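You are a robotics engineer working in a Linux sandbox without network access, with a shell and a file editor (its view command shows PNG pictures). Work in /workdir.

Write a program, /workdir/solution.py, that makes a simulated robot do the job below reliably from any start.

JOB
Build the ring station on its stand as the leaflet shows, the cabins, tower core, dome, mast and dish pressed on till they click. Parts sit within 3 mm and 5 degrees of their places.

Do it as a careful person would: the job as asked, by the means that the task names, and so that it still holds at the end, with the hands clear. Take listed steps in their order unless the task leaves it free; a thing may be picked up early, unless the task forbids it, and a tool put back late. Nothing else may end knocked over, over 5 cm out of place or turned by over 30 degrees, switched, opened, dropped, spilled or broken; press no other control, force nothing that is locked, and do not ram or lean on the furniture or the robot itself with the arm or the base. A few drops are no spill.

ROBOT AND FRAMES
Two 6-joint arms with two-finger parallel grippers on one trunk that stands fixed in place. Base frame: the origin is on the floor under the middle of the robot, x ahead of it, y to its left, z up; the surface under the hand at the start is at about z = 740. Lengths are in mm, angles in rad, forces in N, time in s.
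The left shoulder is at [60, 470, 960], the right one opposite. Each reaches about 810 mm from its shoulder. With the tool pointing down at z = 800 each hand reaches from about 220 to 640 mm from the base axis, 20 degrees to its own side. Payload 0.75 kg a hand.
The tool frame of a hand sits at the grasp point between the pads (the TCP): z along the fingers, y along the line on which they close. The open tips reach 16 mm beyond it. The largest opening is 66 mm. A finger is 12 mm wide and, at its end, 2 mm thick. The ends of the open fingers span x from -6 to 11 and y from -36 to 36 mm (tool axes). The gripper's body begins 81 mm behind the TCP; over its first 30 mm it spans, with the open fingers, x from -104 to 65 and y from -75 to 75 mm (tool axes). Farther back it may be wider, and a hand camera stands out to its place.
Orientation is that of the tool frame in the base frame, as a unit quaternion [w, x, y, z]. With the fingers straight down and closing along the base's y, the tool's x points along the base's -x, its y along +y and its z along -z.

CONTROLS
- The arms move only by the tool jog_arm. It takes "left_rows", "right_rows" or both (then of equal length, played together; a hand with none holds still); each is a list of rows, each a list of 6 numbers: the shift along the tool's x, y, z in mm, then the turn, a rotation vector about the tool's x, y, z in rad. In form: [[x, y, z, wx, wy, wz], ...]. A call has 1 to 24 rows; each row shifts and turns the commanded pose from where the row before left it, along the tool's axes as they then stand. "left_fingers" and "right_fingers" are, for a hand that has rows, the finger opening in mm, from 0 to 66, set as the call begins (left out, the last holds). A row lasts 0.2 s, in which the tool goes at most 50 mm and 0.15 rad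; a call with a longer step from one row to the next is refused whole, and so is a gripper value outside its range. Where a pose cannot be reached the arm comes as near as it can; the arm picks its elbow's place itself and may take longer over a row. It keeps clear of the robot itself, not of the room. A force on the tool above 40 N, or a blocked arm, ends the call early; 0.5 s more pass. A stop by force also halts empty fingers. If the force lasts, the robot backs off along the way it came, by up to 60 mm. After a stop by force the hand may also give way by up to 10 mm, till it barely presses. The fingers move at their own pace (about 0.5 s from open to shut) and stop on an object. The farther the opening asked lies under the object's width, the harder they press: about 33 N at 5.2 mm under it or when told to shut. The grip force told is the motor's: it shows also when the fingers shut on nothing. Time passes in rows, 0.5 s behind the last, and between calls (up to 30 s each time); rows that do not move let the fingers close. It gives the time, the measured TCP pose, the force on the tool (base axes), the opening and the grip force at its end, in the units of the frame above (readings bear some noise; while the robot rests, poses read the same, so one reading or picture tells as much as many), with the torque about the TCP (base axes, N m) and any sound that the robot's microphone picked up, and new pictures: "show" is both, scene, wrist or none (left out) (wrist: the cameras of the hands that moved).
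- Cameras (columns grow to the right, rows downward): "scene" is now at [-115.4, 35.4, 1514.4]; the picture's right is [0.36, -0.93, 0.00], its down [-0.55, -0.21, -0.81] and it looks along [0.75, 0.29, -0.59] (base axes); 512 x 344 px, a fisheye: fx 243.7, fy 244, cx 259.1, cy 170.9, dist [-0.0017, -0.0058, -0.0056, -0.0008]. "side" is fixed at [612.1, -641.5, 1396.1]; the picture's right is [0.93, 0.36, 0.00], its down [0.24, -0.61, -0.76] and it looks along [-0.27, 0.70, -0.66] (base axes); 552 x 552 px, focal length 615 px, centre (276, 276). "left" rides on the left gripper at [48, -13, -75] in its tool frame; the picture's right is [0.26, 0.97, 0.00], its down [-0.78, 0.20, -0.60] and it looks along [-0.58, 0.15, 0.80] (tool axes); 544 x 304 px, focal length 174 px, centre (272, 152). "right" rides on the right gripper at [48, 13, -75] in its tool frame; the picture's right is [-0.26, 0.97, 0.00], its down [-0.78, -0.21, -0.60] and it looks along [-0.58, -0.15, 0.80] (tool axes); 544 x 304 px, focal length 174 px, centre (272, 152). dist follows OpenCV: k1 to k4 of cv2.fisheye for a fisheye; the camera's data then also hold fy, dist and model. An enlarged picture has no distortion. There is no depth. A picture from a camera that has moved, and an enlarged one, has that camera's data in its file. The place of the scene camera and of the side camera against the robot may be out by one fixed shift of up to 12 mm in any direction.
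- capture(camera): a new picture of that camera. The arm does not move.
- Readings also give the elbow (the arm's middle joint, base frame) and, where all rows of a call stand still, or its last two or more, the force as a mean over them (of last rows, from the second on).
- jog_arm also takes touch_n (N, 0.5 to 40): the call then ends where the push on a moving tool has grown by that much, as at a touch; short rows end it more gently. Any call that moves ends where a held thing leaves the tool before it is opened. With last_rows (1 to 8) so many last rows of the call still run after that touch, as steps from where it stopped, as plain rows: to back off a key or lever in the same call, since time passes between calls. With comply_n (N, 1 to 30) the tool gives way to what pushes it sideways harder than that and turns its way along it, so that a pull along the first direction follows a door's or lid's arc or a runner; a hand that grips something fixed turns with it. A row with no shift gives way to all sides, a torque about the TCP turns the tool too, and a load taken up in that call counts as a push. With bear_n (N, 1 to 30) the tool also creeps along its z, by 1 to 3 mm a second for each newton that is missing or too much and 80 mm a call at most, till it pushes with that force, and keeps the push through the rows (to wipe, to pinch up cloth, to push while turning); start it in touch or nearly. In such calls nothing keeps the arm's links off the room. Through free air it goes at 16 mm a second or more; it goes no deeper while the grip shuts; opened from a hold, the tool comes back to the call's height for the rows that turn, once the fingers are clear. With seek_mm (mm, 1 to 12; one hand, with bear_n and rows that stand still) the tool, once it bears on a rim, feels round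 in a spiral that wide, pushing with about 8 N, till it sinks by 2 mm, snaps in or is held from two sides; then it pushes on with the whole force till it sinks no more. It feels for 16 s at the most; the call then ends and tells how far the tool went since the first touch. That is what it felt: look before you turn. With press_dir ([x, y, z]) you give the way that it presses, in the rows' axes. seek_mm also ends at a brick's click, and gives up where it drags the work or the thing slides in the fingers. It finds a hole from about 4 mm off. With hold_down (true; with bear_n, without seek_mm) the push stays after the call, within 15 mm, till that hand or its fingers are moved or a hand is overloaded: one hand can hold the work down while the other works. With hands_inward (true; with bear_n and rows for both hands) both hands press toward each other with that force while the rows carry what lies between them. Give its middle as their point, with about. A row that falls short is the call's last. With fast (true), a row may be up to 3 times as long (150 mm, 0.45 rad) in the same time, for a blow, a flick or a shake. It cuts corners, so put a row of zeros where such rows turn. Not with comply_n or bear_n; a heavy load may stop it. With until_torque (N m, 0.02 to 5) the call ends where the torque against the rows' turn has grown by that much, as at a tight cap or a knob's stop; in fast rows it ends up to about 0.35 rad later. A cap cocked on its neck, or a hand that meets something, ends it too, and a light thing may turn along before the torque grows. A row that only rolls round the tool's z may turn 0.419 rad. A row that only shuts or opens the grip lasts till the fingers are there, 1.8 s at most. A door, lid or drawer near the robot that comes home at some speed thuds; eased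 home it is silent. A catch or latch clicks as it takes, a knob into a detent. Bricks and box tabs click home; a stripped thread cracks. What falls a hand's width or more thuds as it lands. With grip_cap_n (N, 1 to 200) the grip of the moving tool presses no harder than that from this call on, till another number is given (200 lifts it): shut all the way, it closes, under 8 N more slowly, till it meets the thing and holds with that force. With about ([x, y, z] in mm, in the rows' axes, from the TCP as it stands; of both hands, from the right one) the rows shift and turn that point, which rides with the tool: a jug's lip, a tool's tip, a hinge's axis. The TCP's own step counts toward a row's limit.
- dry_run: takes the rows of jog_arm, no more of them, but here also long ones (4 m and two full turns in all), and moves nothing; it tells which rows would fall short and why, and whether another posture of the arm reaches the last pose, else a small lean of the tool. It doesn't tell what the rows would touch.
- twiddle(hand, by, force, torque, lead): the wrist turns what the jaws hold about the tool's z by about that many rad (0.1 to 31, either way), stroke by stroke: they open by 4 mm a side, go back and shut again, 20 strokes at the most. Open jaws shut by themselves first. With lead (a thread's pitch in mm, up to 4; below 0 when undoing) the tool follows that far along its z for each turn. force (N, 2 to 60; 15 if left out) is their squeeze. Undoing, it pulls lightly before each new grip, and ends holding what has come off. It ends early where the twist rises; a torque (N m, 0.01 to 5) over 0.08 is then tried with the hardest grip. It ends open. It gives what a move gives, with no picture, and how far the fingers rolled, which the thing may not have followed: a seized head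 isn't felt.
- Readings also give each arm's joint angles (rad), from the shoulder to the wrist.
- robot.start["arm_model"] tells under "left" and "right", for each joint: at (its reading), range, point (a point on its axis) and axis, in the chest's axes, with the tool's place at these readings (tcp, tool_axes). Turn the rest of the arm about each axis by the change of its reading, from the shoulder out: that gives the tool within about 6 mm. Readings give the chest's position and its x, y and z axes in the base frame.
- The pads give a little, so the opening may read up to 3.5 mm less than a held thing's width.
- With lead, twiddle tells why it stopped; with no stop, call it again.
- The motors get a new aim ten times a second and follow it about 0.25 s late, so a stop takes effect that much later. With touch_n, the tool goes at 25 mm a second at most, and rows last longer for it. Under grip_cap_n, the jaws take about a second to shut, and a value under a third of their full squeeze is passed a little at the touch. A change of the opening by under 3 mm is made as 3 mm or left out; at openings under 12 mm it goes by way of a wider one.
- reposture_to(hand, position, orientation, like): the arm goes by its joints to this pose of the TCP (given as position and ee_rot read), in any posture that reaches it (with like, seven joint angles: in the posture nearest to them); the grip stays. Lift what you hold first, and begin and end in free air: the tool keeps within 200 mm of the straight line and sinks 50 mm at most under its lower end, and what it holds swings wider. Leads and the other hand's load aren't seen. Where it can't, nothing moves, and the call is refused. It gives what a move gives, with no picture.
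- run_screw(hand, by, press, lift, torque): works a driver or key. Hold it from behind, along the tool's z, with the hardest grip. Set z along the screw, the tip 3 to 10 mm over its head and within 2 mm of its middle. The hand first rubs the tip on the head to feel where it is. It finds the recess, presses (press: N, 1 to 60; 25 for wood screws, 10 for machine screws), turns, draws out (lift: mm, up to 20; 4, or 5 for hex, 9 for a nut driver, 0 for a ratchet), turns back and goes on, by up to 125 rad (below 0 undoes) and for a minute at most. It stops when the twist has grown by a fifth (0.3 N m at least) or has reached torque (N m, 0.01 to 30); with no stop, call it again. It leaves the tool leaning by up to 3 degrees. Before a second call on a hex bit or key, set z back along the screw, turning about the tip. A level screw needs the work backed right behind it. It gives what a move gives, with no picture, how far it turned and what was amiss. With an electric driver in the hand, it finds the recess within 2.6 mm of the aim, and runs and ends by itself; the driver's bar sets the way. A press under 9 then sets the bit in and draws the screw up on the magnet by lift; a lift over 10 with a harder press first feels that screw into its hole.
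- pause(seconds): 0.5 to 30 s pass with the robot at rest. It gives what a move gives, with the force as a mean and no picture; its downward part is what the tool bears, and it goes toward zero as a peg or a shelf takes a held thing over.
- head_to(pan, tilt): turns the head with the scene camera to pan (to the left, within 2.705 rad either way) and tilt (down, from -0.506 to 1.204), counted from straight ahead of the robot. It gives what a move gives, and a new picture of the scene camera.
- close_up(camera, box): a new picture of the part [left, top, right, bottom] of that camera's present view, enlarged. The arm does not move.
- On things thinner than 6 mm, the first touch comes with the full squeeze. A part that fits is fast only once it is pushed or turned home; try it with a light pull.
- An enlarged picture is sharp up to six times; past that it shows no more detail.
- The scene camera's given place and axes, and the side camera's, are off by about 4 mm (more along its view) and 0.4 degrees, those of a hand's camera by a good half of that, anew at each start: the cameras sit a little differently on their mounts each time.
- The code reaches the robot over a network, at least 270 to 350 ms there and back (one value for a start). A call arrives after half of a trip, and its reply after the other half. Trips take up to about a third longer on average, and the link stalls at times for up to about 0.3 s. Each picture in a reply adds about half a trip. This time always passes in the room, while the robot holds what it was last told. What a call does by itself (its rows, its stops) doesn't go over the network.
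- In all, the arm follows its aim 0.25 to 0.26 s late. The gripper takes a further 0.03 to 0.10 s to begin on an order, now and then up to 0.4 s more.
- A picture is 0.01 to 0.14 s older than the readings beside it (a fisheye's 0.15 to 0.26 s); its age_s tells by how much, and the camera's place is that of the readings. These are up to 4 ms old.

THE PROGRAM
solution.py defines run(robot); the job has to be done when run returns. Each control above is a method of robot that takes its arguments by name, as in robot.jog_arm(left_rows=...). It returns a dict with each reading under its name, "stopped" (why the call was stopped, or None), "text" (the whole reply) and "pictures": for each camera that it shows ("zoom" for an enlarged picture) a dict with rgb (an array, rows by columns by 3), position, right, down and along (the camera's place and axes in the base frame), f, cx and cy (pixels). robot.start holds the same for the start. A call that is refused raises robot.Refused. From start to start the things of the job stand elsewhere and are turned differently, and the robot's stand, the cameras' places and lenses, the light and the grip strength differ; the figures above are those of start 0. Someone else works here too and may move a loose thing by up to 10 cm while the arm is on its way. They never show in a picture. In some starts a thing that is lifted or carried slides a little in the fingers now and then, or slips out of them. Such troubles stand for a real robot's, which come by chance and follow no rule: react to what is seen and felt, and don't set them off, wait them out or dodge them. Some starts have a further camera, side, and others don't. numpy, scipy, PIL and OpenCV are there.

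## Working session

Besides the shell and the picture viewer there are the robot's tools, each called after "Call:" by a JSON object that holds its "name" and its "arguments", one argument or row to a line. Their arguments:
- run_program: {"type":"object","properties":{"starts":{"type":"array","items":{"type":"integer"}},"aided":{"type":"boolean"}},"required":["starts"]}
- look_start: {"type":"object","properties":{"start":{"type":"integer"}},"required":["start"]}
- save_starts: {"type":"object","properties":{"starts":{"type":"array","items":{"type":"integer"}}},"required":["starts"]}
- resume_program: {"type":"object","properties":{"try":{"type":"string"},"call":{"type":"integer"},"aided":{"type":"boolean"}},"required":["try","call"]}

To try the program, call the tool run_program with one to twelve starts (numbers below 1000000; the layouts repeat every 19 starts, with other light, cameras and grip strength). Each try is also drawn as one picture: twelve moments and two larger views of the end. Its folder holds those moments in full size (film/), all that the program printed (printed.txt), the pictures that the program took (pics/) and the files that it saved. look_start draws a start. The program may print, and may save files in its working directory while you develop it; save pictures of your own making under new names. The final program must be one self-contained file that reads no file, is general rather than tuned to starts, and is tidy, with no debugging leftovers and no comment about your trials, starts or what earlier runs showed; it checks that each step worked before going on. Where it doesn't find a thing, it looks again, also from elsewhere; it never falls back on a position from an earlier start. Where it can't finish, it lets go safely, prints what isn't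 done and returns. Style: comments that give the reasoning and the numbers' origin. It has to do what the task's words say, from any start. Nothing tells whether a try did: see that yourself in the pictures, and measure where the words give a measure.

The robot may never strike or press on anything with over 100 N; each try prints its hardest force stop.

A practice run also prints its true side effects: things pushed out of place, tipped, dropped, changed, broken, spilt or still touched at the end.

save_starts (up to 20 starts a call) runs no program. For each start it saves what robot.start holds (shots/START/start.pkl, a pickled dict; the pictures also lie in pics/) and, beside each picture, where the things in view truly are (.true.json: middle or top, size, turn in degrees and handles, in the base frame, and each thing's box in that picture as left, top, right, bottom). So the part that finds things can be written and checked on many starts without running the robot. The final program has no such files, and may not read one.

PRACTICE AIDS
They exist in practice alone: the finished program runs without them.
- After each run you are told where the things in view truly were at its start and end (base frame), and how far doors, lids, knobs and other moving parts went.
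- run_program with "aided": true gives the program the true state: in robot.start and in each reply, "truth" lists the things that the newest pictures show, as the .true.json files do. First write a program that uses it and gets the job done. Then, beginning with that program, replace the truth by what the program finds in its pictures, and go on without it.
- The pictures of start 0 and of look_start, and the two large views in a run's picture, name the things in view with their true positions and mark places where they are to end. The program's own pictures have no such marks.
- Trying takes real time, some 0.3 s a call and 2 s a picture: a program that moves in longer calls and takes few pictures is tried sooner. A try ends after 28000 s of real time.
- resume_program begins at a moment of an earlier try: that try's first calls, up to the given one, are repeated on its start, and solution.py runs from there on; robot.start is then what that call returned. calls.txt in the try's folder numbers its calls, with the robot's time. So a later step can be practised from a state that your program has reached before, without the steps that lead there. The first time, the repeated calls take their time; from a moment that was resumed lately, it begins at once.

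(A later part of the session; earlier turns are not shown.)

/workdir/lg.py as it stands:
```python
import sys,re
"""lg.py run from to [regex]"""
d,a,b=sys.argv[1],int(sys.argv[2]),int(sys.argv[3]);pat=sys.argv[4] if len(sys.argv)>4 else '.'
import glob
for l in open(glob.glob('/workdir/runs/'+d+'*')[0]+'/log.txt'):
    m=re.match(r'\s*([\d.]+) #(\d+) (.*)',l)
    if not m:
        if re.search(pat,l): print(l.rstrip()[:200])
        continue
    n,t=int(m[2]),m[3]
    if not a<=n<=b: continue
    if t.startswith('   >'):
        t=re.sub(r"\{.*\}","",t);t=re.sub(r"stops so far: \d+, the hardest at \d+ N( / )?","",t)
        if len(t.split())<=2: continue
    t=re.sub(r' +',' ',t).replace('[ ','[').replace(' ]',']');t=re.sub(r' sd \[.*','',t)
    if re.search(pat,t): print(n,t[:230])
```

```bash
cd /workdir; cat src/g_job.py; cat dev/devrun.py
```

```text
from f_plan import *

# ---------------------------------------------------------------------------------------------
# Moving about, and calibrating the arms
# ---------------------------------------------------------------------------------------------

PARKED = {'left': shift(200, 520, 1100) @ DOWN, 'right': shift(200, -560, 1100) @ DOWN}     # out of the head's view
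# Ways (mm ahead and up) to shift a stop on a route when the leaflet, a panel or the robot's plate is too near.
DETOURS = [(0, 0), (0, 25), (-25, 0), (25, 0), (0, 50), (-50, 10), (50, 10), (0, 90), (-80, 40), (50, 90), (0, 150), (-120, 80)]
# The expected size of the six joints' offsets (rad) and of the hand's own shift (mm).
OFFSET_SIZE = np.r_[rad([1.5, 1, 1, 3, 2.5, 2.5]), 2.5, 2.5, 3]


class Workplace:
    """The two arms and the scene. One arm works at a time, while the other is parked."""

    def __init__(self, robot):
        self.robot, self.scene = robot, Scene(robot)
        self.arms = [Arm(robot, 'left'), Arm(robot, 'right')]
        self.sightings, self.stand_poses, self.head_shift = [], [], np.zeros(2)

    def skyline(self):
        """The height that clears the station, wherever it may have been moved to."""
        return TABLE + self.scene.station.ends[..., 2].max() + 15

    def lowest(self, arm, T):
        P = np.r_[CORNERS, [TIP + (0, y, 0) for y in (-arm.opening / 2, arm.opening / 2)]]
        if arm.held:
            P = np.r_[P, carry(arm.held.P, arm.held.kind.skin[::10])]
        return carry(T, P)[:, 2].min()

    def room(self, arm, q, space):
        """The room round a hand and what it holds."""
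        T = arm.tool(q)
        gaps = [arm.plate_gap(T, q), space.gap(T, 0, 66, False)]
        return min(gaps + [space.part_gap(arm.held.kind, T @ arm.held.P)] if arm.held else gaps)

    def raised(self, arm, q, height, ahead=0):
        """The joint angles q with the hand's lowest point brought to that height; the wrist stays as it is if it can't follow."""
        T = arm.tool(q)
        high = arm.joints_for(arm.within_reach(shift(ahead, 0, height - self.lowest(arm, T)) @ T))
        if high[4] < LOW[4] or np.abs(high - q)[3:].max() > 1.2:
            high[3:] = q[3:]
        return np.clip(high, LOW, HIGH)

    def route(self, arm, goal):
        """Stops on the way to goal: just over the skyline, so that a part that slips falls little, and round what is higher."""
        space = Space(self.scene)
        heights = [max(self.skyline(), self.lowest(arm, arm.tool(q))) for q in (arm.q, goal)]
        ends = [self.raised(arm, q, height) for q, height in zip((arm.q, goal), heights)]
        step = apart(*map(arm.tool, ends))
        count = int(max(norm(step[:3]) / 40, np.abs(ends[1] - ends[0]).max() / .3)) + 2
        stops = []
        for k, (q, height) in enumerate(zip(np.linspace(*ends, count), np.linspace(*heights, count))):
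            options = []
            for ahead, up in DETOURS if 0 < k < count - 1 else DETOURS[:2]:
                stop = self.raised(arm, q, height + up, ahead)
                options.append((min(self.room(arm, stop, space), 18), stop))
                if options[-1][0] == 18:
                    break
            stops.append(max(options, key=lambda o: o[0])[1])
        return stops

    def travel(self, arm, T, opening=None):
        for other in self.arms:
            if other is not arm and T is not PARKED[arm.name]:
                self.park(other)
        goal, arm.parked = np.clip(arm.joints_for(arm.within_reach(T)), LOW, HIGH), False
        direct = self.scene.stand is None or not differ(arm.tool(), T, 60, 17)
        arm.follow([goal] if direct else self.route(arm, goal) + [goal], 25 if arm.held else 40, opening)
        arm.command(arm.aim)        # a long run of jogs leaves the command some mm off

    def park(self, arm):
        if not arm.parked:
            self.travel(arm, PARKED[arm.name])
            arm.parked = True

    def withdraw(self, arm):
        """Takes a held part out of the head's view of the stand, but keeps it over a tray in case it slips."""
        spots = [np.array([x, -270 * arm.side]) for x in (380, 440, 500)]
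        poses = []
        for spot in spots:
            yaw = arm.side * np.arctan2(*(spot - arm.shoulder[:2])[::-1])
            T = arm.tool(np.r_[yaw, arm.q[1:]])
            poses.append(shift(*spot - T[:2, 3], self.skyline() + 5 - self.lowest(arm, T)) @ T)
        self.travel(arm, min(poses, key=arm.strain))

    def clear_view(self):
        for arm in self.arms:
            self.withdraw(arm) if arm.held else self.park(arm)

    def lookouts(self, arm, point, near, far, count):
        """Easy poses, clear of everything, from which the hand's camera looks at a point from near to far mm away."""
        dice, space, tools = np.random.default_rng(1), Space(self.scene), []
        sight = arm.eye[:3, :3] @ unit(np.array([0, -.33, 1]))        # above the fingers in the picture
        for _ in range(2500):
            R = turn(np.r_[dice.uniform(-.8, .8, 2), 0]) @ (about_z(dice.uniform(-PI, PI)) @ DOWN)[:3, :3]
            T = pose(R, point - R @ (arm.eye[:3, 3] + sight * dice.uniform(near, far)))
            if (R @ sight)[2] < -.55 and arm.strain(T) < 2:
                if self.lowest(arm, T) > self.skyline() + 30 and space.gap(T, 0, 66, False) > 30:
                    tools.append(T)
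                    if len(tools) == count:
                        break
        return tools

    def scan(self, arm, point):
        """Searches the table round a point from straight above, where the hand's camera sees more than the head's."""
        def camera(T):
            return (T @ arm.eye)[:3, 3]
        tools = self.lookouts(arm, point, 380, 480, 60)
        if tools:
            self.travel(arm, min(tools, key=lambda T: angle(camera(T) - point, UP) + .05 * arm.strain(T)), 66)
            tiles = [arm.picture((u, v, u + 190, v + 106)) for u in (92, 262) for v in (0, 90)]       # all above the fingers
            view = mosaic(tiles, camera(arm.tool())[2] - TABLE)
            self.scene.find_parts(view)
            say('scan', len(self.scene.loose), [(t.kind.name[:4], round(float(t.merit), 2)) for t in self.scene.loose], show=(view, [(t.kind.shape, t.T) for t in self.scene.loose + self.scene.trays]))    #DEBUG

    def look_around(self, point, points, count):
        """About so many pictures that take in the points, by the hands that can get there, from sides well apart."""
        near = max(200, self.skyline() + 80 - point[2])
        choices = [(arm, tools) for arm in self.arms for tools in [self.lookouts(arm, point, near, near + 60, 30)] if tools]
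        views, sides = [], [UP]
        for arm, tools in choices:
            ways = [(T @ arm.eye)[:3, 3] - point for T in tools]
            for _ in range(min(count // len(choices), len(tools))):
                k = np.argmax([min(angle(way, side) for side in sides) - .2 * arm.strain(T) for T, way in zip(tools, ways)])
                sides.append(ways[k])
                self.travel(arm, tools[k], 66)
                views.append(arm.look(points, 1.1))
        return views

    def search_around(self, point):
        """Searches a place from several sides for parts that have fallen there, however they lie."""
        scene, point = self.scene, np.r_[point[:2], TABLE + 35]
        views = self.look_around(point, ball(point, 115), 4) if scene.lacks() else []
        say('before', keep=(views, scene, point))    #DEBUG
        for kind in (k for k in KINDS.values() if len(views) > 1 and scene.missing(k)):
            scene.find_fallen(views, kind, point)
        say('fallen', [(t.kind.name, round(float(t.merit), 2), t.centre, round(np.degrees(angle(t.T[:3, 2], UP)))) for t in scene.loose if t.fallen], scene.lacks())    #DEBUG

    def viewpoints(self, arm, count):
        """Poses from which to look at the stand, chosen one by one to tell most about the joints' offsets."""
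        stand, gains = self.scene.stand.T, []
        tools = self.lookouts(arm, stand[:3, 3] + 45 * UP, 190, 330, 120)
        for T in tools:
            q, S = arm.joints_for(T), inv(T) @ stand
            moved = [inv(arm.tool(q + d[:6]) @ shift(*d[6:9])) @ stand @ shift(*d[9:11], 0) @ about_z(d[11])
                     for d in np.eye(12) * 1e-4]
            J = np.array([apart(S, M) for M in moved]).T * 1e4
            far = norm(S[:3, 3]) / 200
            gains.append(J.T @ inv(doubt_from(stand, T, .4, .2) + doubt(stand, .3 * far ** 2, .15 * far)) @ J)
        known, chosen = np.diag(np.r_[OFFSET_SIZE, 8, 8, .02] ** -2), []
        for _ in range(min(count, len(tools))):
            k = max(set(range(len(tools))) - set(chosen), key=lambda k: np.linalg.slogdet(known + gains[k])[1])
            known = known + gains[k]
            chosen.append(k)
        route, q = [], arm.q
        while chosen:
            k = min(chosen, key=lambda k: np.abs(arm.joints_for(tools[k]) - q).max())
            chosen.remove(k)
            route.append(tools[k])
            q = arm.joints_for(tools[k])
        return route

    def solve_offsets(self):
        """Least squares over all sightings: each arm's offsets, the head camera's slip, and the stand's poses."""
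        def stands(x):
            return [shift(*x[18:20] + d[:2], 0) @ T @ about_z(d[2]) for T, d in zip(self.stand_poses, x[20:].reshape(-1, 3))]

        def misfit(x):
            for arm, part in zip(self.arms, x[:18].reshape(2, 9)):
                arm.offset, arm.reach = part[:6], part[6:]
            poses = stands(x)
            return np.concatenate([x / size] + [weight @ apart(S, inv(arm.tool(q) @ arm.eye) @ poses[k])
                                                for arm, q, S, weight, k in self.sightings])
        size = np.r_[OFFSET_SIZE, OFFSET_SIZE, 10, 10, np.tile([1.5, 1.5, .01], len(self.stand_poses))]
        x = least_squares(misfit, np.zeros(len(size)), x_scale=size, loss='soft_l1', f_scale=2).x
        misfit(x)
        self.scene.correct_slip(np.r_[x[18:20] - self.head_shift, 0])
        self.head_shift = x[18:20]
        self.scene.move_stand(stands(x)[-1])

    def calibrate(self, arm):
        """Looks at the stand from several sides. If it was moved meanwhile, the views count for nothing."""
        scene, first = self.scene, len(self.sightings)
        scene.move_stand(scene.stand_seen())
        self.stand_poses.append(shift(*-self.head_shift, 0) @ scene.stand.T)
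        try:
            for T in self.viewpoints(arm, 7):
                self.travel(arm, T, 66)
                rough = len(self.sightings) - first < 2
                view = arm.look(scene.stand.points(), 1.7 if rough else 1.2)
                cov = doubt_from(scene.stand.T, view.tool, *((8, 3) if rough else (3, 1.5))) + doubt(scene.stand.T, 3, 1)
                fit = locate(scene.station, view, scene.stand.T, cov, 55 if rough else 25,
                             rad([-8, -4, 0, 4, 8] if rough else [-3, 0, 3]))
                fit = Fit(scene.station, [view], fit.T, cov)
                say('calibrate', arm.name, 'match %.2f' % fit.match, apart(scene.stand.T, fit.T) * (1, 1, 1, 57, 57, 57))    #DEBUG
                if fit.match > .55:
                    weight = np.linalg.cholesky(inv(4 * fit.cov + doubt_from(fit.T, view.tool, .4, .2))).T
                    self.sightings.append((arm, view.q, inv(view.camera) @ fit.T, weight, len(self.stand_poses) - 1))
                    self.solve_offsets()
            if len(self.sightings) - first >= 4:
                arm.find_eye()
            self.park(arm)
            moved = apart(shift(*self.head_shift, 0) @ self.stand_poses[-1], scene.stand_seen())
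            say('stand moved', moved, np.degrees(arm.offset), arm.reach, scene.slip, arm.eye[:3, 3] - arm.eye_read[:3, 3])    #DEBUG
            arm.calibrated = norm(moved[:2]) < 4 and len(self.sightings) - first >= 4
        finally:
            if not arm.calibrated:
                del self.sightings[first:]
                self.solve_offsets()
        if not arm.calibrated:
            raise Trouble(f'the {arm.name} arm is not calibrated')
"""dev only: runs the Builder with logging, overlays and checkpoints"""
from dv import *
import h_build, g_job, d_arm, traceback, glob, copyreg
from h_build import *
from rec import Rec
class Stop(Exception): pass
Thing.fallen=False
copyreg.pickle(Kind,lambda k:(kind_of,(k.name,)))
def kind_of(n): return KINDS[n]
def run(robot,stop=None,resume=None,hook=None,most=6,drops=None):
    R=Rec(robot);os.makedirs('dbg',exist_ok=True);Builder.MOST_TROUBLES=most
    def truth_note(word):
        tt=R.__dict__.get('last_truth');b=B[0] if B else None
        if not tt or b is None: return ()
        arm=[x for x in b.arms if x.held]
        if word in('held','lined up','relaxed') and arm: kind=arm[0].held.kind;c=carry(arm[0].tool()@arm[0].held.P,kind.middle)
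        elif word=='placed' and b.scene.built: kind=b.scene.built[-1].kind;c=b.scene.built[-1].centre
        else: return ()
        same=[t for t in tt if NAME.get(t['name'])==kind.name];st=[t for t in tt if t['name']=='station stand']
        if not same or not st: return ()
        t=min(same,key=lambda t:norm(t['centre']-c));off=np.r_[st[0]['centre'][:2]-b.scene.stand.T[:2,3],0]
        return ('true',np.round(t['centre']-c-off,1),'t',t['tilt'])
    B=[]
    def say(*a,show=None,keep=None):
        if keep:
            vs,sc,pt=keep;vs=[v.variant() for v in vs];wire(B[0],None)
            for v in vs: v.kept={}
            pickle.dump((vs,sc,pt,R.__dict__.get('last_truth')),open('dbg/%04d_%s.pkl'%(R.n,a[0]),'wb'));wire(B[0],R)
        R.say(*a,*truth_note(a[0]))
        if show:
            v,items=show
            cv2.imwrite('dbg/%04d_%s.jpg'%(R.n,a[0]),draw(v,items,2),[1,80])
            w=v.variant();w.kept={};w.cover=w.cover.astype(np.float32);pickle.dump((w,items),open('dbg/%04d_%s.pkl'%(R.n,a[0]),'wb')) if KEEP else None
    h_build.say=g_job.say=d_arm.say=say
    def wire(b,r):
        b.robot=b.scene.robot=r
        for a in b.arms: a.robot=r;a.reply={k:v for k,v in a.reply.items() if k!='pictures'}
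    def checkpoint(b,name):
        wire(b,None);pickle.dump(b,open('ck%d.pkl'%R.n,'wb'));wire(b,R);R.say('== checkpoint',name,len(b.scene.built),'cpu %.0f'%time.process_time())
        if stop and stop(b,name): raise Stop
    Builder.checkpoint=checkpoint
    if drops:
        # drops: kind -> list of distances from the stand's axis at which the fingers open in mid-carry
        jog0=Arm.jog
        def jog(arm,rows,opening=None):
            todo=arm.held and drops.get(arm.held.kind.name)
            if todo and opening is None:
                T=arm.tool();c=B[0].scene.stand.T[:2,3]
                for k,row in enumerate(rows):
                    T=nudge(T,np.array(row))
                    if norm(T[:2,3]-c)<todo[0] and T[2,3]>790:
                        todo.pop(0);R.say('DROP',arm.held.kind.name,T[:3,3],'r %.0f'%norm(T[:2,3]-c))
                        if k>1: jog0(arm,rows[:k-1])
                        jog0(arm,rows[max(k-1,0):k+1],arm.opening+6);jog0(arm,[[0]*6]*3,0);arm.aim=arm.q
                        drops['last']=arm.held.kind.name
                        raise Trouble('injected drop')
            jog0(arm,rows,opening)
        Arm.jog=jog
        take0=Builder.take_stock
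        def take(b):
            take0(b)
            if drops.get('last'):
                tt=R.r.capture(camera='scene').get('truth',[]);R.n+=1;c=b.scene.stand.T[:3,3]
                R.say('LANDED',[(np.round(t['centre']-c),round(norm((t['centre']-c)[:2])),t['tilt']) for t in tt if NAME.get(t['name'])==drops['last']]);drops['last']=None
        Builder.take_stock=take
    try:
        if resume:
            b=pickle.load(open(resume,'rb'));wire(b,R);R.n=int(resume.split('ck')[-1][:-4])
        else:
            b=Builder(R)
        B.append(b)
        if hook: hook(b,R)
        else: b.build();b.finish();print(b.undone());R.say('undone',b.undone())
    except Stop: pass
    except Exception: R.say(traceback.format_exc());print(traceback.format_exc()[-600:])
    import resource
    R.say('end cpu %.0f mem %.0f'%(time.process_time(),resource.getrusage(0).ru_maxrss/1024))
KEEP=True
```

```bash
cd /workdir; cat src/d_arm.py
```

```text
from c_vis import *

# ---------------------------------------------------------------------------------------------
# The arms
# ---------------------------------------------------------------------------------------------

# Link lengths and joint ranges as robot.start["arm_model"] gives them. The upper arm is cranked.
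UPPER, CRANK, FORE, HAND = np.hypot(300, 60), np.arctan2(60, 300), 300., 199.7
LOW = np.array([-3.05, -1.81, .2, -3.05, .1, -3.05])       # the wrist's pitch stays off its dead point at 0
HIGH = np.array([3.05, 1.22, 3.1, 3.05, 2.19, 3.05])
STRETCH = 594.      # farthest from the shoulder that the wrist is sent; the arm is straight at 606
DOWN = pose(np.diag([-1., 1., -1.]))
TIP = np.array([3.65, 0., 15.6])       # the middle of the fingers' ends in the tool's frame
# The plate that carries both arms ends at this x and z. Balls (tool frame, radius) that cover the hand keep off it.
PLATE = (210., 900.)
HULL = np.array([(0, 45, -96, 48), (0, -45, -96, 48), (-80, 0, -110, 42), (50, 0, -86, 36),
                 (0, 0, -160, 55), (0, 0, -210, 55)], float)
# Each joint's stiffness (N m / rad), from the force that is read when the command lies beyond a hard stop,
# and the scatter (rad) with which it lands when it is sent somewhere.
STIFFNESS = np.array([70., 270., 250., 90., 125., 12.])
LANDING = np.array([.8, 1.2, 1.5, 1.4, 1.7, 2.]) * 1e-3
JOINT_SETS = [[j for j in range(6) if k >> j & 1] for k in range(1, 64)]


def spin(a, i, j):
    """Rotation matrices for an array of angles, turning axis i toward axis j."""
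    R = np.tile(EYE, np.shape(a) + (1, 1))
    R[..., i, i] = R[..., j, j] = np.cos(a)
    R[..., j, i] = np.sin(a)
    R[..., i, j] = -np.sin(a)
    return R


def say(*words, **more):    #DEBUG
    pass    #DEBUG


class Trouble(Exception):
    """A step didn't go as planned; the caller looks again and tries anew."""


class Arm:
    """One arm with its hand and camera.

    The motors' readings are off by a fixed angle in each joint, which calibration finds. Poses
    here are true ones; q and aim are the joint angles as read and as last commanded."""

    def __init__(self, robot, name):
        self.robot, self.name = robot, name
        self.side = 1 if name == 'right' else -1
        self.shoulder = np.array([60., -470. * self.side, 960.])
        self.offset, self.reach, self.extra_lag = np.zeros(6), np.zeros(3), np.zeros((2, 6))
        self.clicks = self.pops = 0
        self.note(robot.start)
        self.aim = self.q
        self.lens = View(robot.start['pictures'][name])
        self.eye_read = inv(self.forward(self.q)) @ self.lens.camera
        self.eye = self.eye_read
        self.parked, self.calibrated, self.held = False, False, None

    def forward(self, q):
        s = self.side
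        A = spin(s * q[0], 0, 1)
        F = A @ spin(q[1] + q[2], 2, 0)
        R = F @ spin(s * q[3], 0, 1) @ spin(q[4], 2, 0) @ spin(s * q[5], 0, 1)
        return pose(R, self.shoulder + UPPER * (A @ spin(q[1] + CRANK, 2, 0))[:, 2] + FORE * F[:, 2] + HAND * R[:, 2])

    def inverse(self, T):
        """The joint angles, elbow up, for a pose or an array of poses; stretched out where too far."""
        s = self.side
        w = T[..., :3, 3] - HAND * T[..., :3, 2] - self.shoulder
        d = norm(w, axis=-1)
        yaw = np.arctan2(w[..., 1], w[..., 0])
        bend = np.arccos(np.clip((d * d - UPPER ** 2 - FORE ** 2) / (2 * UPPER * FORE), -1, 1))
        lean = np.arccos(w[..., 2] / d) - np.arctan2(FORE * np.sin(bend), UPPER + FORE * np.cos(bend))
        M = spin(-lean - bend, 2, 0) @ spin(-yaw, 0, 1) @ T[..., :3, :3]
        return np.stack([s * yaw, lean - CRANK, bend + CRANK, s * np.arctan2(M[..., 1, 2], M[..., 0, 2]),
                         np.arccos(np.clip(M[..., 2, 2], -1, 1)), s * np.arctan2(M[..., 2, 1], -M[..., 2, 0])], -1)

    def tool(self, q=None):
        return self.forward((self.q if q is None else q) + self.offset) @ shift(*self.reach)

    def joints_for(self, T):
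        return self.inverse(T @ shift(*-self.reach)) - self.offset

    def plate_gap(self, T, q):
        """The room between the robot's own plate and the hand or the forearm."""
        def gap(x, z, radius):
            return np.hypot(np.maximum(x - PLATE[0], 0), np.maximum(z - PLATE[1], 0)) - radius
        x, z = (T[..., k, :3] @ HULL[:, :3].T + T[..., k, 3:] for k in (0, 2))
        pitch, back = q[..., 1:2] + q[..., 2:3], np.array([70., 140.])
        forearm = gap(x[..., -1:] - back * np.sin(pitch) * np.cos(q[..., :1]), z[..., -1:] - back * np.cos(pitch), 40)
        return np.minimum(gap(x, z, HULL[:, 3]).min(-1), forearm.min(-1))

    def strain(self, T):
        """How awkward poses are for this arm: 0 when easy, infinite when out of reach."""
        q = self.joints_for(T)
        bend = q[..., 2] - CRANK - .015
        d = np.sqrt(UPPER ** 2 + FORE ** 2 + 2 * UPPER * FORE * np.cos(np.maximum(bend, 0)))
        room = (np.minimum(q - LOW, HIGH - q) * (1, 1.8, 1, 1, 1, 1)).min(-1)       # the shoulder needs the least spare
        room = np.minimum(room, self.plate_gap(T, q) / 120)
        cost = (np.maximum(d - 555, 0) / 25) ** 2 + (np.maximum(.35 - room, 0) / .15) ** 2 + .3 * q[..., 3] ** 2
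        return np.where((d < STRETCH) & (room > .08) & (np.abs(q[..., 3]) < 2), cost, np.inf)

    def within_reach(self, T):
        """T, or where that would overstretch the arm, T leaning toward the shoulder and at last drawn there."""
        for _ in range(15):
            w = T[:3, 3] - HAND * T[:3, 2] - self.shoulder
            if norm(w) < STRETCH:
                return T
            T = pose(turn(.02 * np.cross(T[:3, 2], unit(w))) @ T[:3, :3], T[:3, 3])
        w = T[:3, 3] - HAND * T[:3, 2] - self.shoulder
        return shift(*-unit(w) * max(0, norm(w) - STRETCH)) @ T

    def jacobian(self, point):
        """How a point of the tool moves and how the tool turns (base axes) with each joint."""
        T = self.tool()
        return np.array([np.r_[carry(U, point) - carry(T, point), turn_of(U @ inv(T))]
                         for U in (self.tool(self.q + d) for d in np.eye(6) * 1e-4)]).T * 1e4

    def miss(self, T, point):
        """What the point (tool frame) and the tool's orientation lack of T, in base axes."""
        now = self.tool()
        return np.r_[carry(T, point) - carry(now, point), turn_of(T @ inv(now))]

    def note(self, reply):
        """Takes in a reply's readings. The joints are told to 1 mrad; the position sharpens them."""
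        q = np.array(reply[self.name + '_joint angles'])[[0, 1, 3, 4, 5, 6]]
        p = self.forward(q)[:3, 3]
        J = np.array([self.forward(q + d)[:3, 3] - p for d in np.eye(6) * 1e-4]).T * 1e4
        self.q = q + J.T @ np.linalg.solve(J @ J.T + 1e4 * EYE, reply[self.name + '_position'] - p)
        self.opening = reply[self.name + '_opening']
        self.force = np.array(reply[self.name + '_wrist_force'])
        self.reply = reply
        self.listen(reply)

    def listen(self, reply):
        for line in reply['text'].split('\n'):
            if line.startswith('heard'):
                self.clicks += line.count('snap') + line.count('click')
                self.pops += line.count('pop')

    def check(self):
        if self.reply['stopped']:
            self.aim = self.q       # a stop sets the command to the measured pose
            raise Trouble(self.reply['stopped'])

    def jog(self, rows, opening=None):
        args = {self.name + '_rows': [[float(x) for x in row] for row in rows]}
        if opening is not None:
            args[self.name + '_fingers'] = float(np.clip(opening, 0, 66))
        self.note(self.robot.jog_arm(show='none', **args))
        self.check()

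    def command(self, aim):
        """An absolute move. Unlike a jog it leaves no drift in the command, so the fine work is done by it."""
        T = self.forward(aim)
        x, y, z, w = Rotation.from_matrix(T[:3, :3]).as_quat().tolist()
        try:
            self.note(self.robot.reposture_to(hand=self.name, position=T[:3, 3].tolist(), orientation=[w, x, y, z],
                                              like=np.insert(aim, 2, 0).tolist()))
        except self.robot.Refused as refusal:
            raise Trouble(f'a move was refused ({refusal})')
        self.aim = aim
        self.check()

    def grip(self, opening):
        self.jog([[0] * 6] * 2, opening)

    def lag(self, q):
        """Friction and weight leave each joint off its command: by the first row when it last moved
        down its scale, by the second when up. Measured in free air; the shoulder's grows with reach."""
        r = UPPER * np.sin(q[1] + CRANK) + FORE * np.sin(q[1] + q[2])
        return np.array([[2.6, .074 * r, 11, 1.7, 5.5, 2.5], [-2.6, .027 * (r - 285), 1, -1.7, -.5, -3]]) * 1e-3 + self.extra_lag

    def lead(self, q, aim, goal):
        """The command that takes the joints from q, held by aim, to goal.

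        A joint that is to stay is commanded well inside its friction, where the scatter can't move it."""
        most, least = self.lag(goal)
        inside = np.minimum(2 * LANDING, (most - least) / 2)
        stay = np.clip(aim, q - most + inside, q - least - inside)
        return np.where(np.abs(goal - q) > 2e-5, goal - np.where(goal > q, least, most), stay)

    def follow(self, stops, pace=40., opening=None):
        """Runs through the joint angles in stops at pace mm a row, easing in and out."""
        aims, q = [self.aim], self.q
        for stop in stops:
            aims += [self.lead(q, aims[-1], q + (stop - q) * .1)]
            aims += [self.lead(q + (stop - q) * .1, aims[-1], stop)]
            q = stop
        fine = np.concatenate([np.linspace(a, b, 10, endpoint=False) for a, b in zip(aims, aims[1:])] + [aims[-1:]])
        poses = [self.forward(q) for q in fine]
        steps = np.array([apart(A, B) for A, B in zip(poses, poses[1:])])
        run = np.r_[0, np.cumsum(np.maximum(norm(steps[:, :3], axis=1) / pace, norm(steps[:, 3:], axis=1) / .13))]
        n = int(run[-1] + 1)
        shares = np.minimum(np.minimum(np.arange(1, n + 3), np.arange(n + 2, 0, -1)), 2.5) if n > 3 else np.ones(n)
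        at = np.r_[0, np.cumsum(shares)] / shares.sum() * run[-1]
        path = np.array([np.interp(at, run, column) for column in fine.T]).T
        rows = [apart(self.forward(a), self.forward(b)) for a, b in zip(path, path[1:])]
        for first in range(0, len(rows), 24):
            self.jog(rows[first:first + 24], opening)
        self.aim = path[-1]
        if norm(self.tool()[:3, 3] - self.tool(stops[-1])[:3, 3]) > 30:
            self.aim = self.q
            raise Trouble(f'the {self.name} arm fell short')

    def line(self, T, pace=15., opening=None):
        """A straight move."""
        A = self.tool()
        d = apart(A, T)
        n = int(norm(d[:3]) / 15) + 1
        self.follow([self.joints_for(nudge(A, d * (k + 1) / n)) for k in range(n)], pace, opening)

    def rise(self, mm, pace=15.):
        self.line(self.within_reach(shift(0, 0, mm) @ self.tool()), pace)

    def step(self, T, point, within, free=True):
        """One correction toward T by the readings; within scales the six parts of the miss.

        Every joint that moves lands a little off, so it uses the set of joints that promises the least
        remaining error. In free air, where they land also improves the model of their lag."""
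        e, J = self.miss(T, point) / within, self.jacobian(point) / np.array(within)[:, None]
        least, move = e @ e, None
        for chosen in JOINT_SETS:
            dq = np.zeros(6)
            dq[chosen] = np.linalg.solve(J[:, chosen].T @ J[:, chosen] + np.eye(len(chosen)) * 300, J[:, chosen].T @ e)
            left = ((J @ dq - e) ** 2).sum() + ((J * LANDING * (dq != 0)) ** 2).sum() / 2
            if left < least:
                least, move = left, dq
        if move is None:
            return False
        before = self.q
        self.command(self.lead(self.q, self.aim, self.q + move))
        for j in np.nonzero((self.q - before) * np.sign(move) > LANDING / 2)[0] if free else ():
            way = int(move[j] > 0)
            self.extra_lag[way, j] += .25 * np.clip((self.q - self.aim - self.lag(self.q)[way])[j], -.006, .006)
        return True

    def settle(self, T, point, within, tries=4):
        for _ in range(tries):
            if norm(self.miss(T, point) / within) < 1 or not self.step(T, point, within):
                return

    def bear(self, T, point, force):
        """Presses that point of the tool, held up at T, on what is under it with a force (N, base axes).

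        A command that merely lay deeper would also shove sideways, by about 0.7 of the push, since the joints
        give unequally. So each joint is commanded on by just its own torque over its stiffness."""
        q, J = self.joints_for(T), self.jacobian(point)
        lag, sinking = self.lag(q), np.linalg.solve(J, (0, 0, -1, 0, 0, 0))
        trail = lag.mean(0) + np.clip(sinking / 5e-4, -1, 1) * (lag[1] - lag[0]) / 2
        self.command(q - trail + J[:3].T @ force / 1000 / STIFFNESS)

    def picture(self, box):
        """That part of the hand camera's view, enlarged."""
        reply = self.robot.close_up(camera=self.name, box=[float(x) for x in box])
        self.listen(reply)
        view = View(reply['pictures']['zoom'])
        view.q = self.inverse(view.camera @ inv(self.eye_read))
        view.tool = self.tool(view.q)
        return view.variant(view.tool @ self.eye, [(fingers(self.opening), view.tool)])

    def look(self, points, border=1.25):
        """An enlarged picture that takes in these points."""
        size = np.array([self.lens.w, self.lens.h], float)
        uv = np.clip(self.lens.pixel(carry(inv(self.tool() @ self.eye), points)), 0, size)
        half = size / 2 * np.clip((np.ptp(uv, axis=0) * border / size).max(), 1 / 6, 1)
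        middle = np.clip((uv.min(0) + uv.max(0)) / 2, half, size - half)
        return self.picture(np.r_[middle - half, middle + half])

    def find_eye(self):
        """The camera sits some mm off its nominal place, which calibration has taken for a shift of the whole hand.
        The open fingertips in its picture tell the two apart; if they aren't clear there, it all goes to the camera."""
        tips = [TIP + (0, y, z) for y in (-42, 42) for z in (0, -20)]
        view, T = self.look(carry(self.tool(), tips), 1.4).variant(self.eye), shift(*UP - self.reach)
        view.cover = view.cover[:0]
        fit = Fit(fingers(self.opening), [view], T, doubt(T, 1.2, .02))
        if fit.match > .6 and not differ(T, fit.T, 3.5, 1):
            T = fit.T
        say('eye', 'match %.2f' % fit.match, UP - self.reach, fit.T[:3, 3] - UP + self.reach, show=(view, [(fingers(self.opening), fit.T)]))    #DEBUG
        self.eye, self.reach = inv(T) @ self.eye, self.reach + T[:3, 3]
```

```bash
cd /workdir; python3 lg.py 048_start55 660 760 '' | cut -c1-260 | head -80
```

```text
660 lowered 3.0 [-0.58 -0.3 -5.5 0.04 0.12 -0.07] [0.6 0.7 3.9]
661 lowered 0.5 [-0.23 0.05 -1.87 0.21 -0.07 -0.06] [-4.2 -2.9 2.5]
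662 pushed 5 [-0.37 -0.19 -0.71 0.05 0.07 0.03] [4.8 3.8 11.4]
663 pressed 4 [-0.36 -0.29 -0.71 0.04 0.07 0.02] [3. 2.3 9.8]
664 relaxed [-0.37 -0.29 -0.81 0.05 0.1 -0.03] [-5.8 -5.5 3.9]
667 station match 0.78 n 209 [0.07 0.28 -0.43 0.11 0.2 -0.03]
667 placed deck match 0.97 n 307 [-0.3 -0.01 0.9 0.1 0.04 -0.11]
677 station match 0.71 n 292 [0.08 1.84 -0.19 0.15 -0.22 0.35]
677 station match 0.75 n 294 [0.32 -0.23 -0.5 0.16 0.19 -0.01]
677 placed deck match 0.95 n 319 [-0.19 0.1 0.28 0.02 -0.14 -0.41]
677 placed cabin clicked match 0.75 n 501 [0.05 -0.13 0.42 -0.66 0.07 -0.03]
677 placed cabin clicked match 0.76 n 622 [-0.09 -0.22 0.38 -0.38 -0.38 0.]
677 placed cabin clicked match 0.76 n 663 [0.02 -0.21 0.03 -0.37 0.02 -0.16]
677 placed cabin clicked match 0.76 n 662 [-0.07 -0.16 0.06 -0.42 0.31 0.58]
677 placed segment match 0.78 n 245 [-0.44 -0.1 0.4 0.19 0.51 0.34]
677 placed segment match 0.92 n 277 [0.01 -0.22 0.28 -0.13 -1.69 -0.15]
677 placed segment match 0.91 n 524 [-0.31 0.23 -0.08 0.24 -0.14 0.09]
677 placed segment match 0.86 n 288 [-0.49 -0.05 0.27 -0.17 -0.41 -0.07]
677 == checkpoint dome 10 cpu 99
682  > jog_arm right hand out of reach, approached as far as the arm can: row 4 (row 4: the arm would meet the robot's body; short by 6.0 mm and 0.052 rad)
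682 TROUBLE the right arm fell short
698 station match 0.74 n 294 [0.1 1.67 0.12 0.07 -0.18 0.36]
698 station match 0.74 n 283 [0.4 -0.18 -0.4 0.23 0.16 0.08]
698 placed deck match 0.93 n 316 [-0.15 0.14 0.27 0.05 -0.17 -0.38]
698 placed cabin clicked match 0.74 n 498 [-0.01 -0.25 0.27 -0.88 0.22 0.05]
698 placed cabin clicked match 0.77 n 622 [-0.15 -0.17 0.26 -0.42 -0.22 0.07]
698 placed cabin clicked match 0.76 n 658 [-0.01 -0.28 -0.02 -0.6 -0.03 -0.17]
698 placed cabin clicked match 0.76 n 650 [-0.13 -0.16 0.09 -0.28 0.42 0.56]
698 placed segment match 0.78 n 242 [-0.31 -0.09 0.31 0.01 0.2 0.23]
698 placed segment match 0.94 n 304 [0.02 -0.25 0.21 -0.19 -2.07 -0.17]
698 placed segment match 0.90 n 518 [-0.33 0.12 -0.1 0.19 -0.17 0.08]
698 placed segment match 0.85 n 284 [-0.56 0.03 0.26 -0.22 -0.19 -0.08]
698 == checkpoint dome 10 cpu 107
703  > jog_arm right hand out of reach, approached as far as the arm can: row 4 (row 4: the arm would meet the robot's body; short by 12.0 mm and 0.122 rad)
703 TROUBLE the right arm fell short
719 station match 0.79 n 295 [-0.11 1.77 -0.11 0.07 -0.21 0.35]
719 station match 0.74 n 288 [0.53 -0.29 -0.4 0.22 0.1 0.03]
719 placed deck match 0.94 n 323 [-0.17 0.12 0.31 0.07 -0.1 0.09]
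719 placed cabin clicked match 0.75 n 507 [-0.03 -0.23 0.27 -0.84 0.27 -0.12]
719 placed cabin clicked match 0.76 n 624 [-0.11 -0.18 0.34 -0.39 -0.2 0.01]
719 placed cabin clicked match 0.80 n 647 [-0. -0.26 0. -0.52 0.07 -0.14]
719 placed cabin clicked match 0.77 n 646 [-0.01 -0.17 0.07 -0.52 0.31 0.54]
719 placed segment match 0.79 n 250 [-0.35 -0.05 0.33 0.08 0.28 0.29]
719 placed segment match 0.90 n 232 [-0.07 -0.12 0.1 0.01 -0.76 -0.08]
719 placed segment match 0.88 n 538 [-0.29 0.22 -0.08 0.29 -0.3 0.08]
719 placed segment match 0.86 n 306 [-0.49 -0.02 0.22 -0.34 -0.44 -0.3]
719 == checkpoint dome 10 cpu 115
723 inspect dome match 0.26 n 234 [-1.43 -9.87 0.13] tilt 100.0
736 Traceback (most recent call last):
  File "/workdir/dev/devrun.py", line 73, in run
    else: b.build();b.finish();print(b.undone());R.say('undone',b.undone())
          ~~~~~~~^^
  File "/workdir/src/h_build.py", line 604, in build
    if not self.advance():
           ~~~~~~~~~~~~^^
  File "/workdir/src/h_build.py", line 571, in advance
    self.fetch(things)
    ~~~~~~~~~~^^^^^^^^
  File "/workdir/src/h_build.py", line 586, in fetch
    plan = self.approach(plan)
  File "/workdir/src/h_build.py", line 110, in approach
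    self.inspect(arm, thing)
    ~~~~~~~~~~~~^^^^^^^^^^^^
  File "/workdir/src/h_build.py", line 87, in inspect
    self.search_around(thing.centre)
    ~~~~~~~~~~~~~~~~~~^^^^^^^^^^^^^^
  File "/workdir/src/g_job.py", line 136, in search_around
    say('before', keep=(views, scene, point))    #DEBUG
    ~~~^^^^^^^^^^^^^^^^^^^^^^^^^^^^^^^^^^^^^^
  File "/workdir/dev/devrun.py", line 28, in say
    pickle.dump((vs,sc,pt,R.__dict__.get('last_truth')),open('dbg/%04d_%s.pkl'%(R.n,a[0]),'wb'));sc.robot=r
    ~~~~~~~~~~~^^^^^^^^^^^^^^^^^^^^^^^^^^^^^^^^^^^^^^^^^^^^^^^^^^^^^^^^^^^^^^^^^^^^^^^^^^^^^^^^^
TypeError: cannot pickle 'TextIOWrapper' instances

736 end cpu 124 mem 302
```

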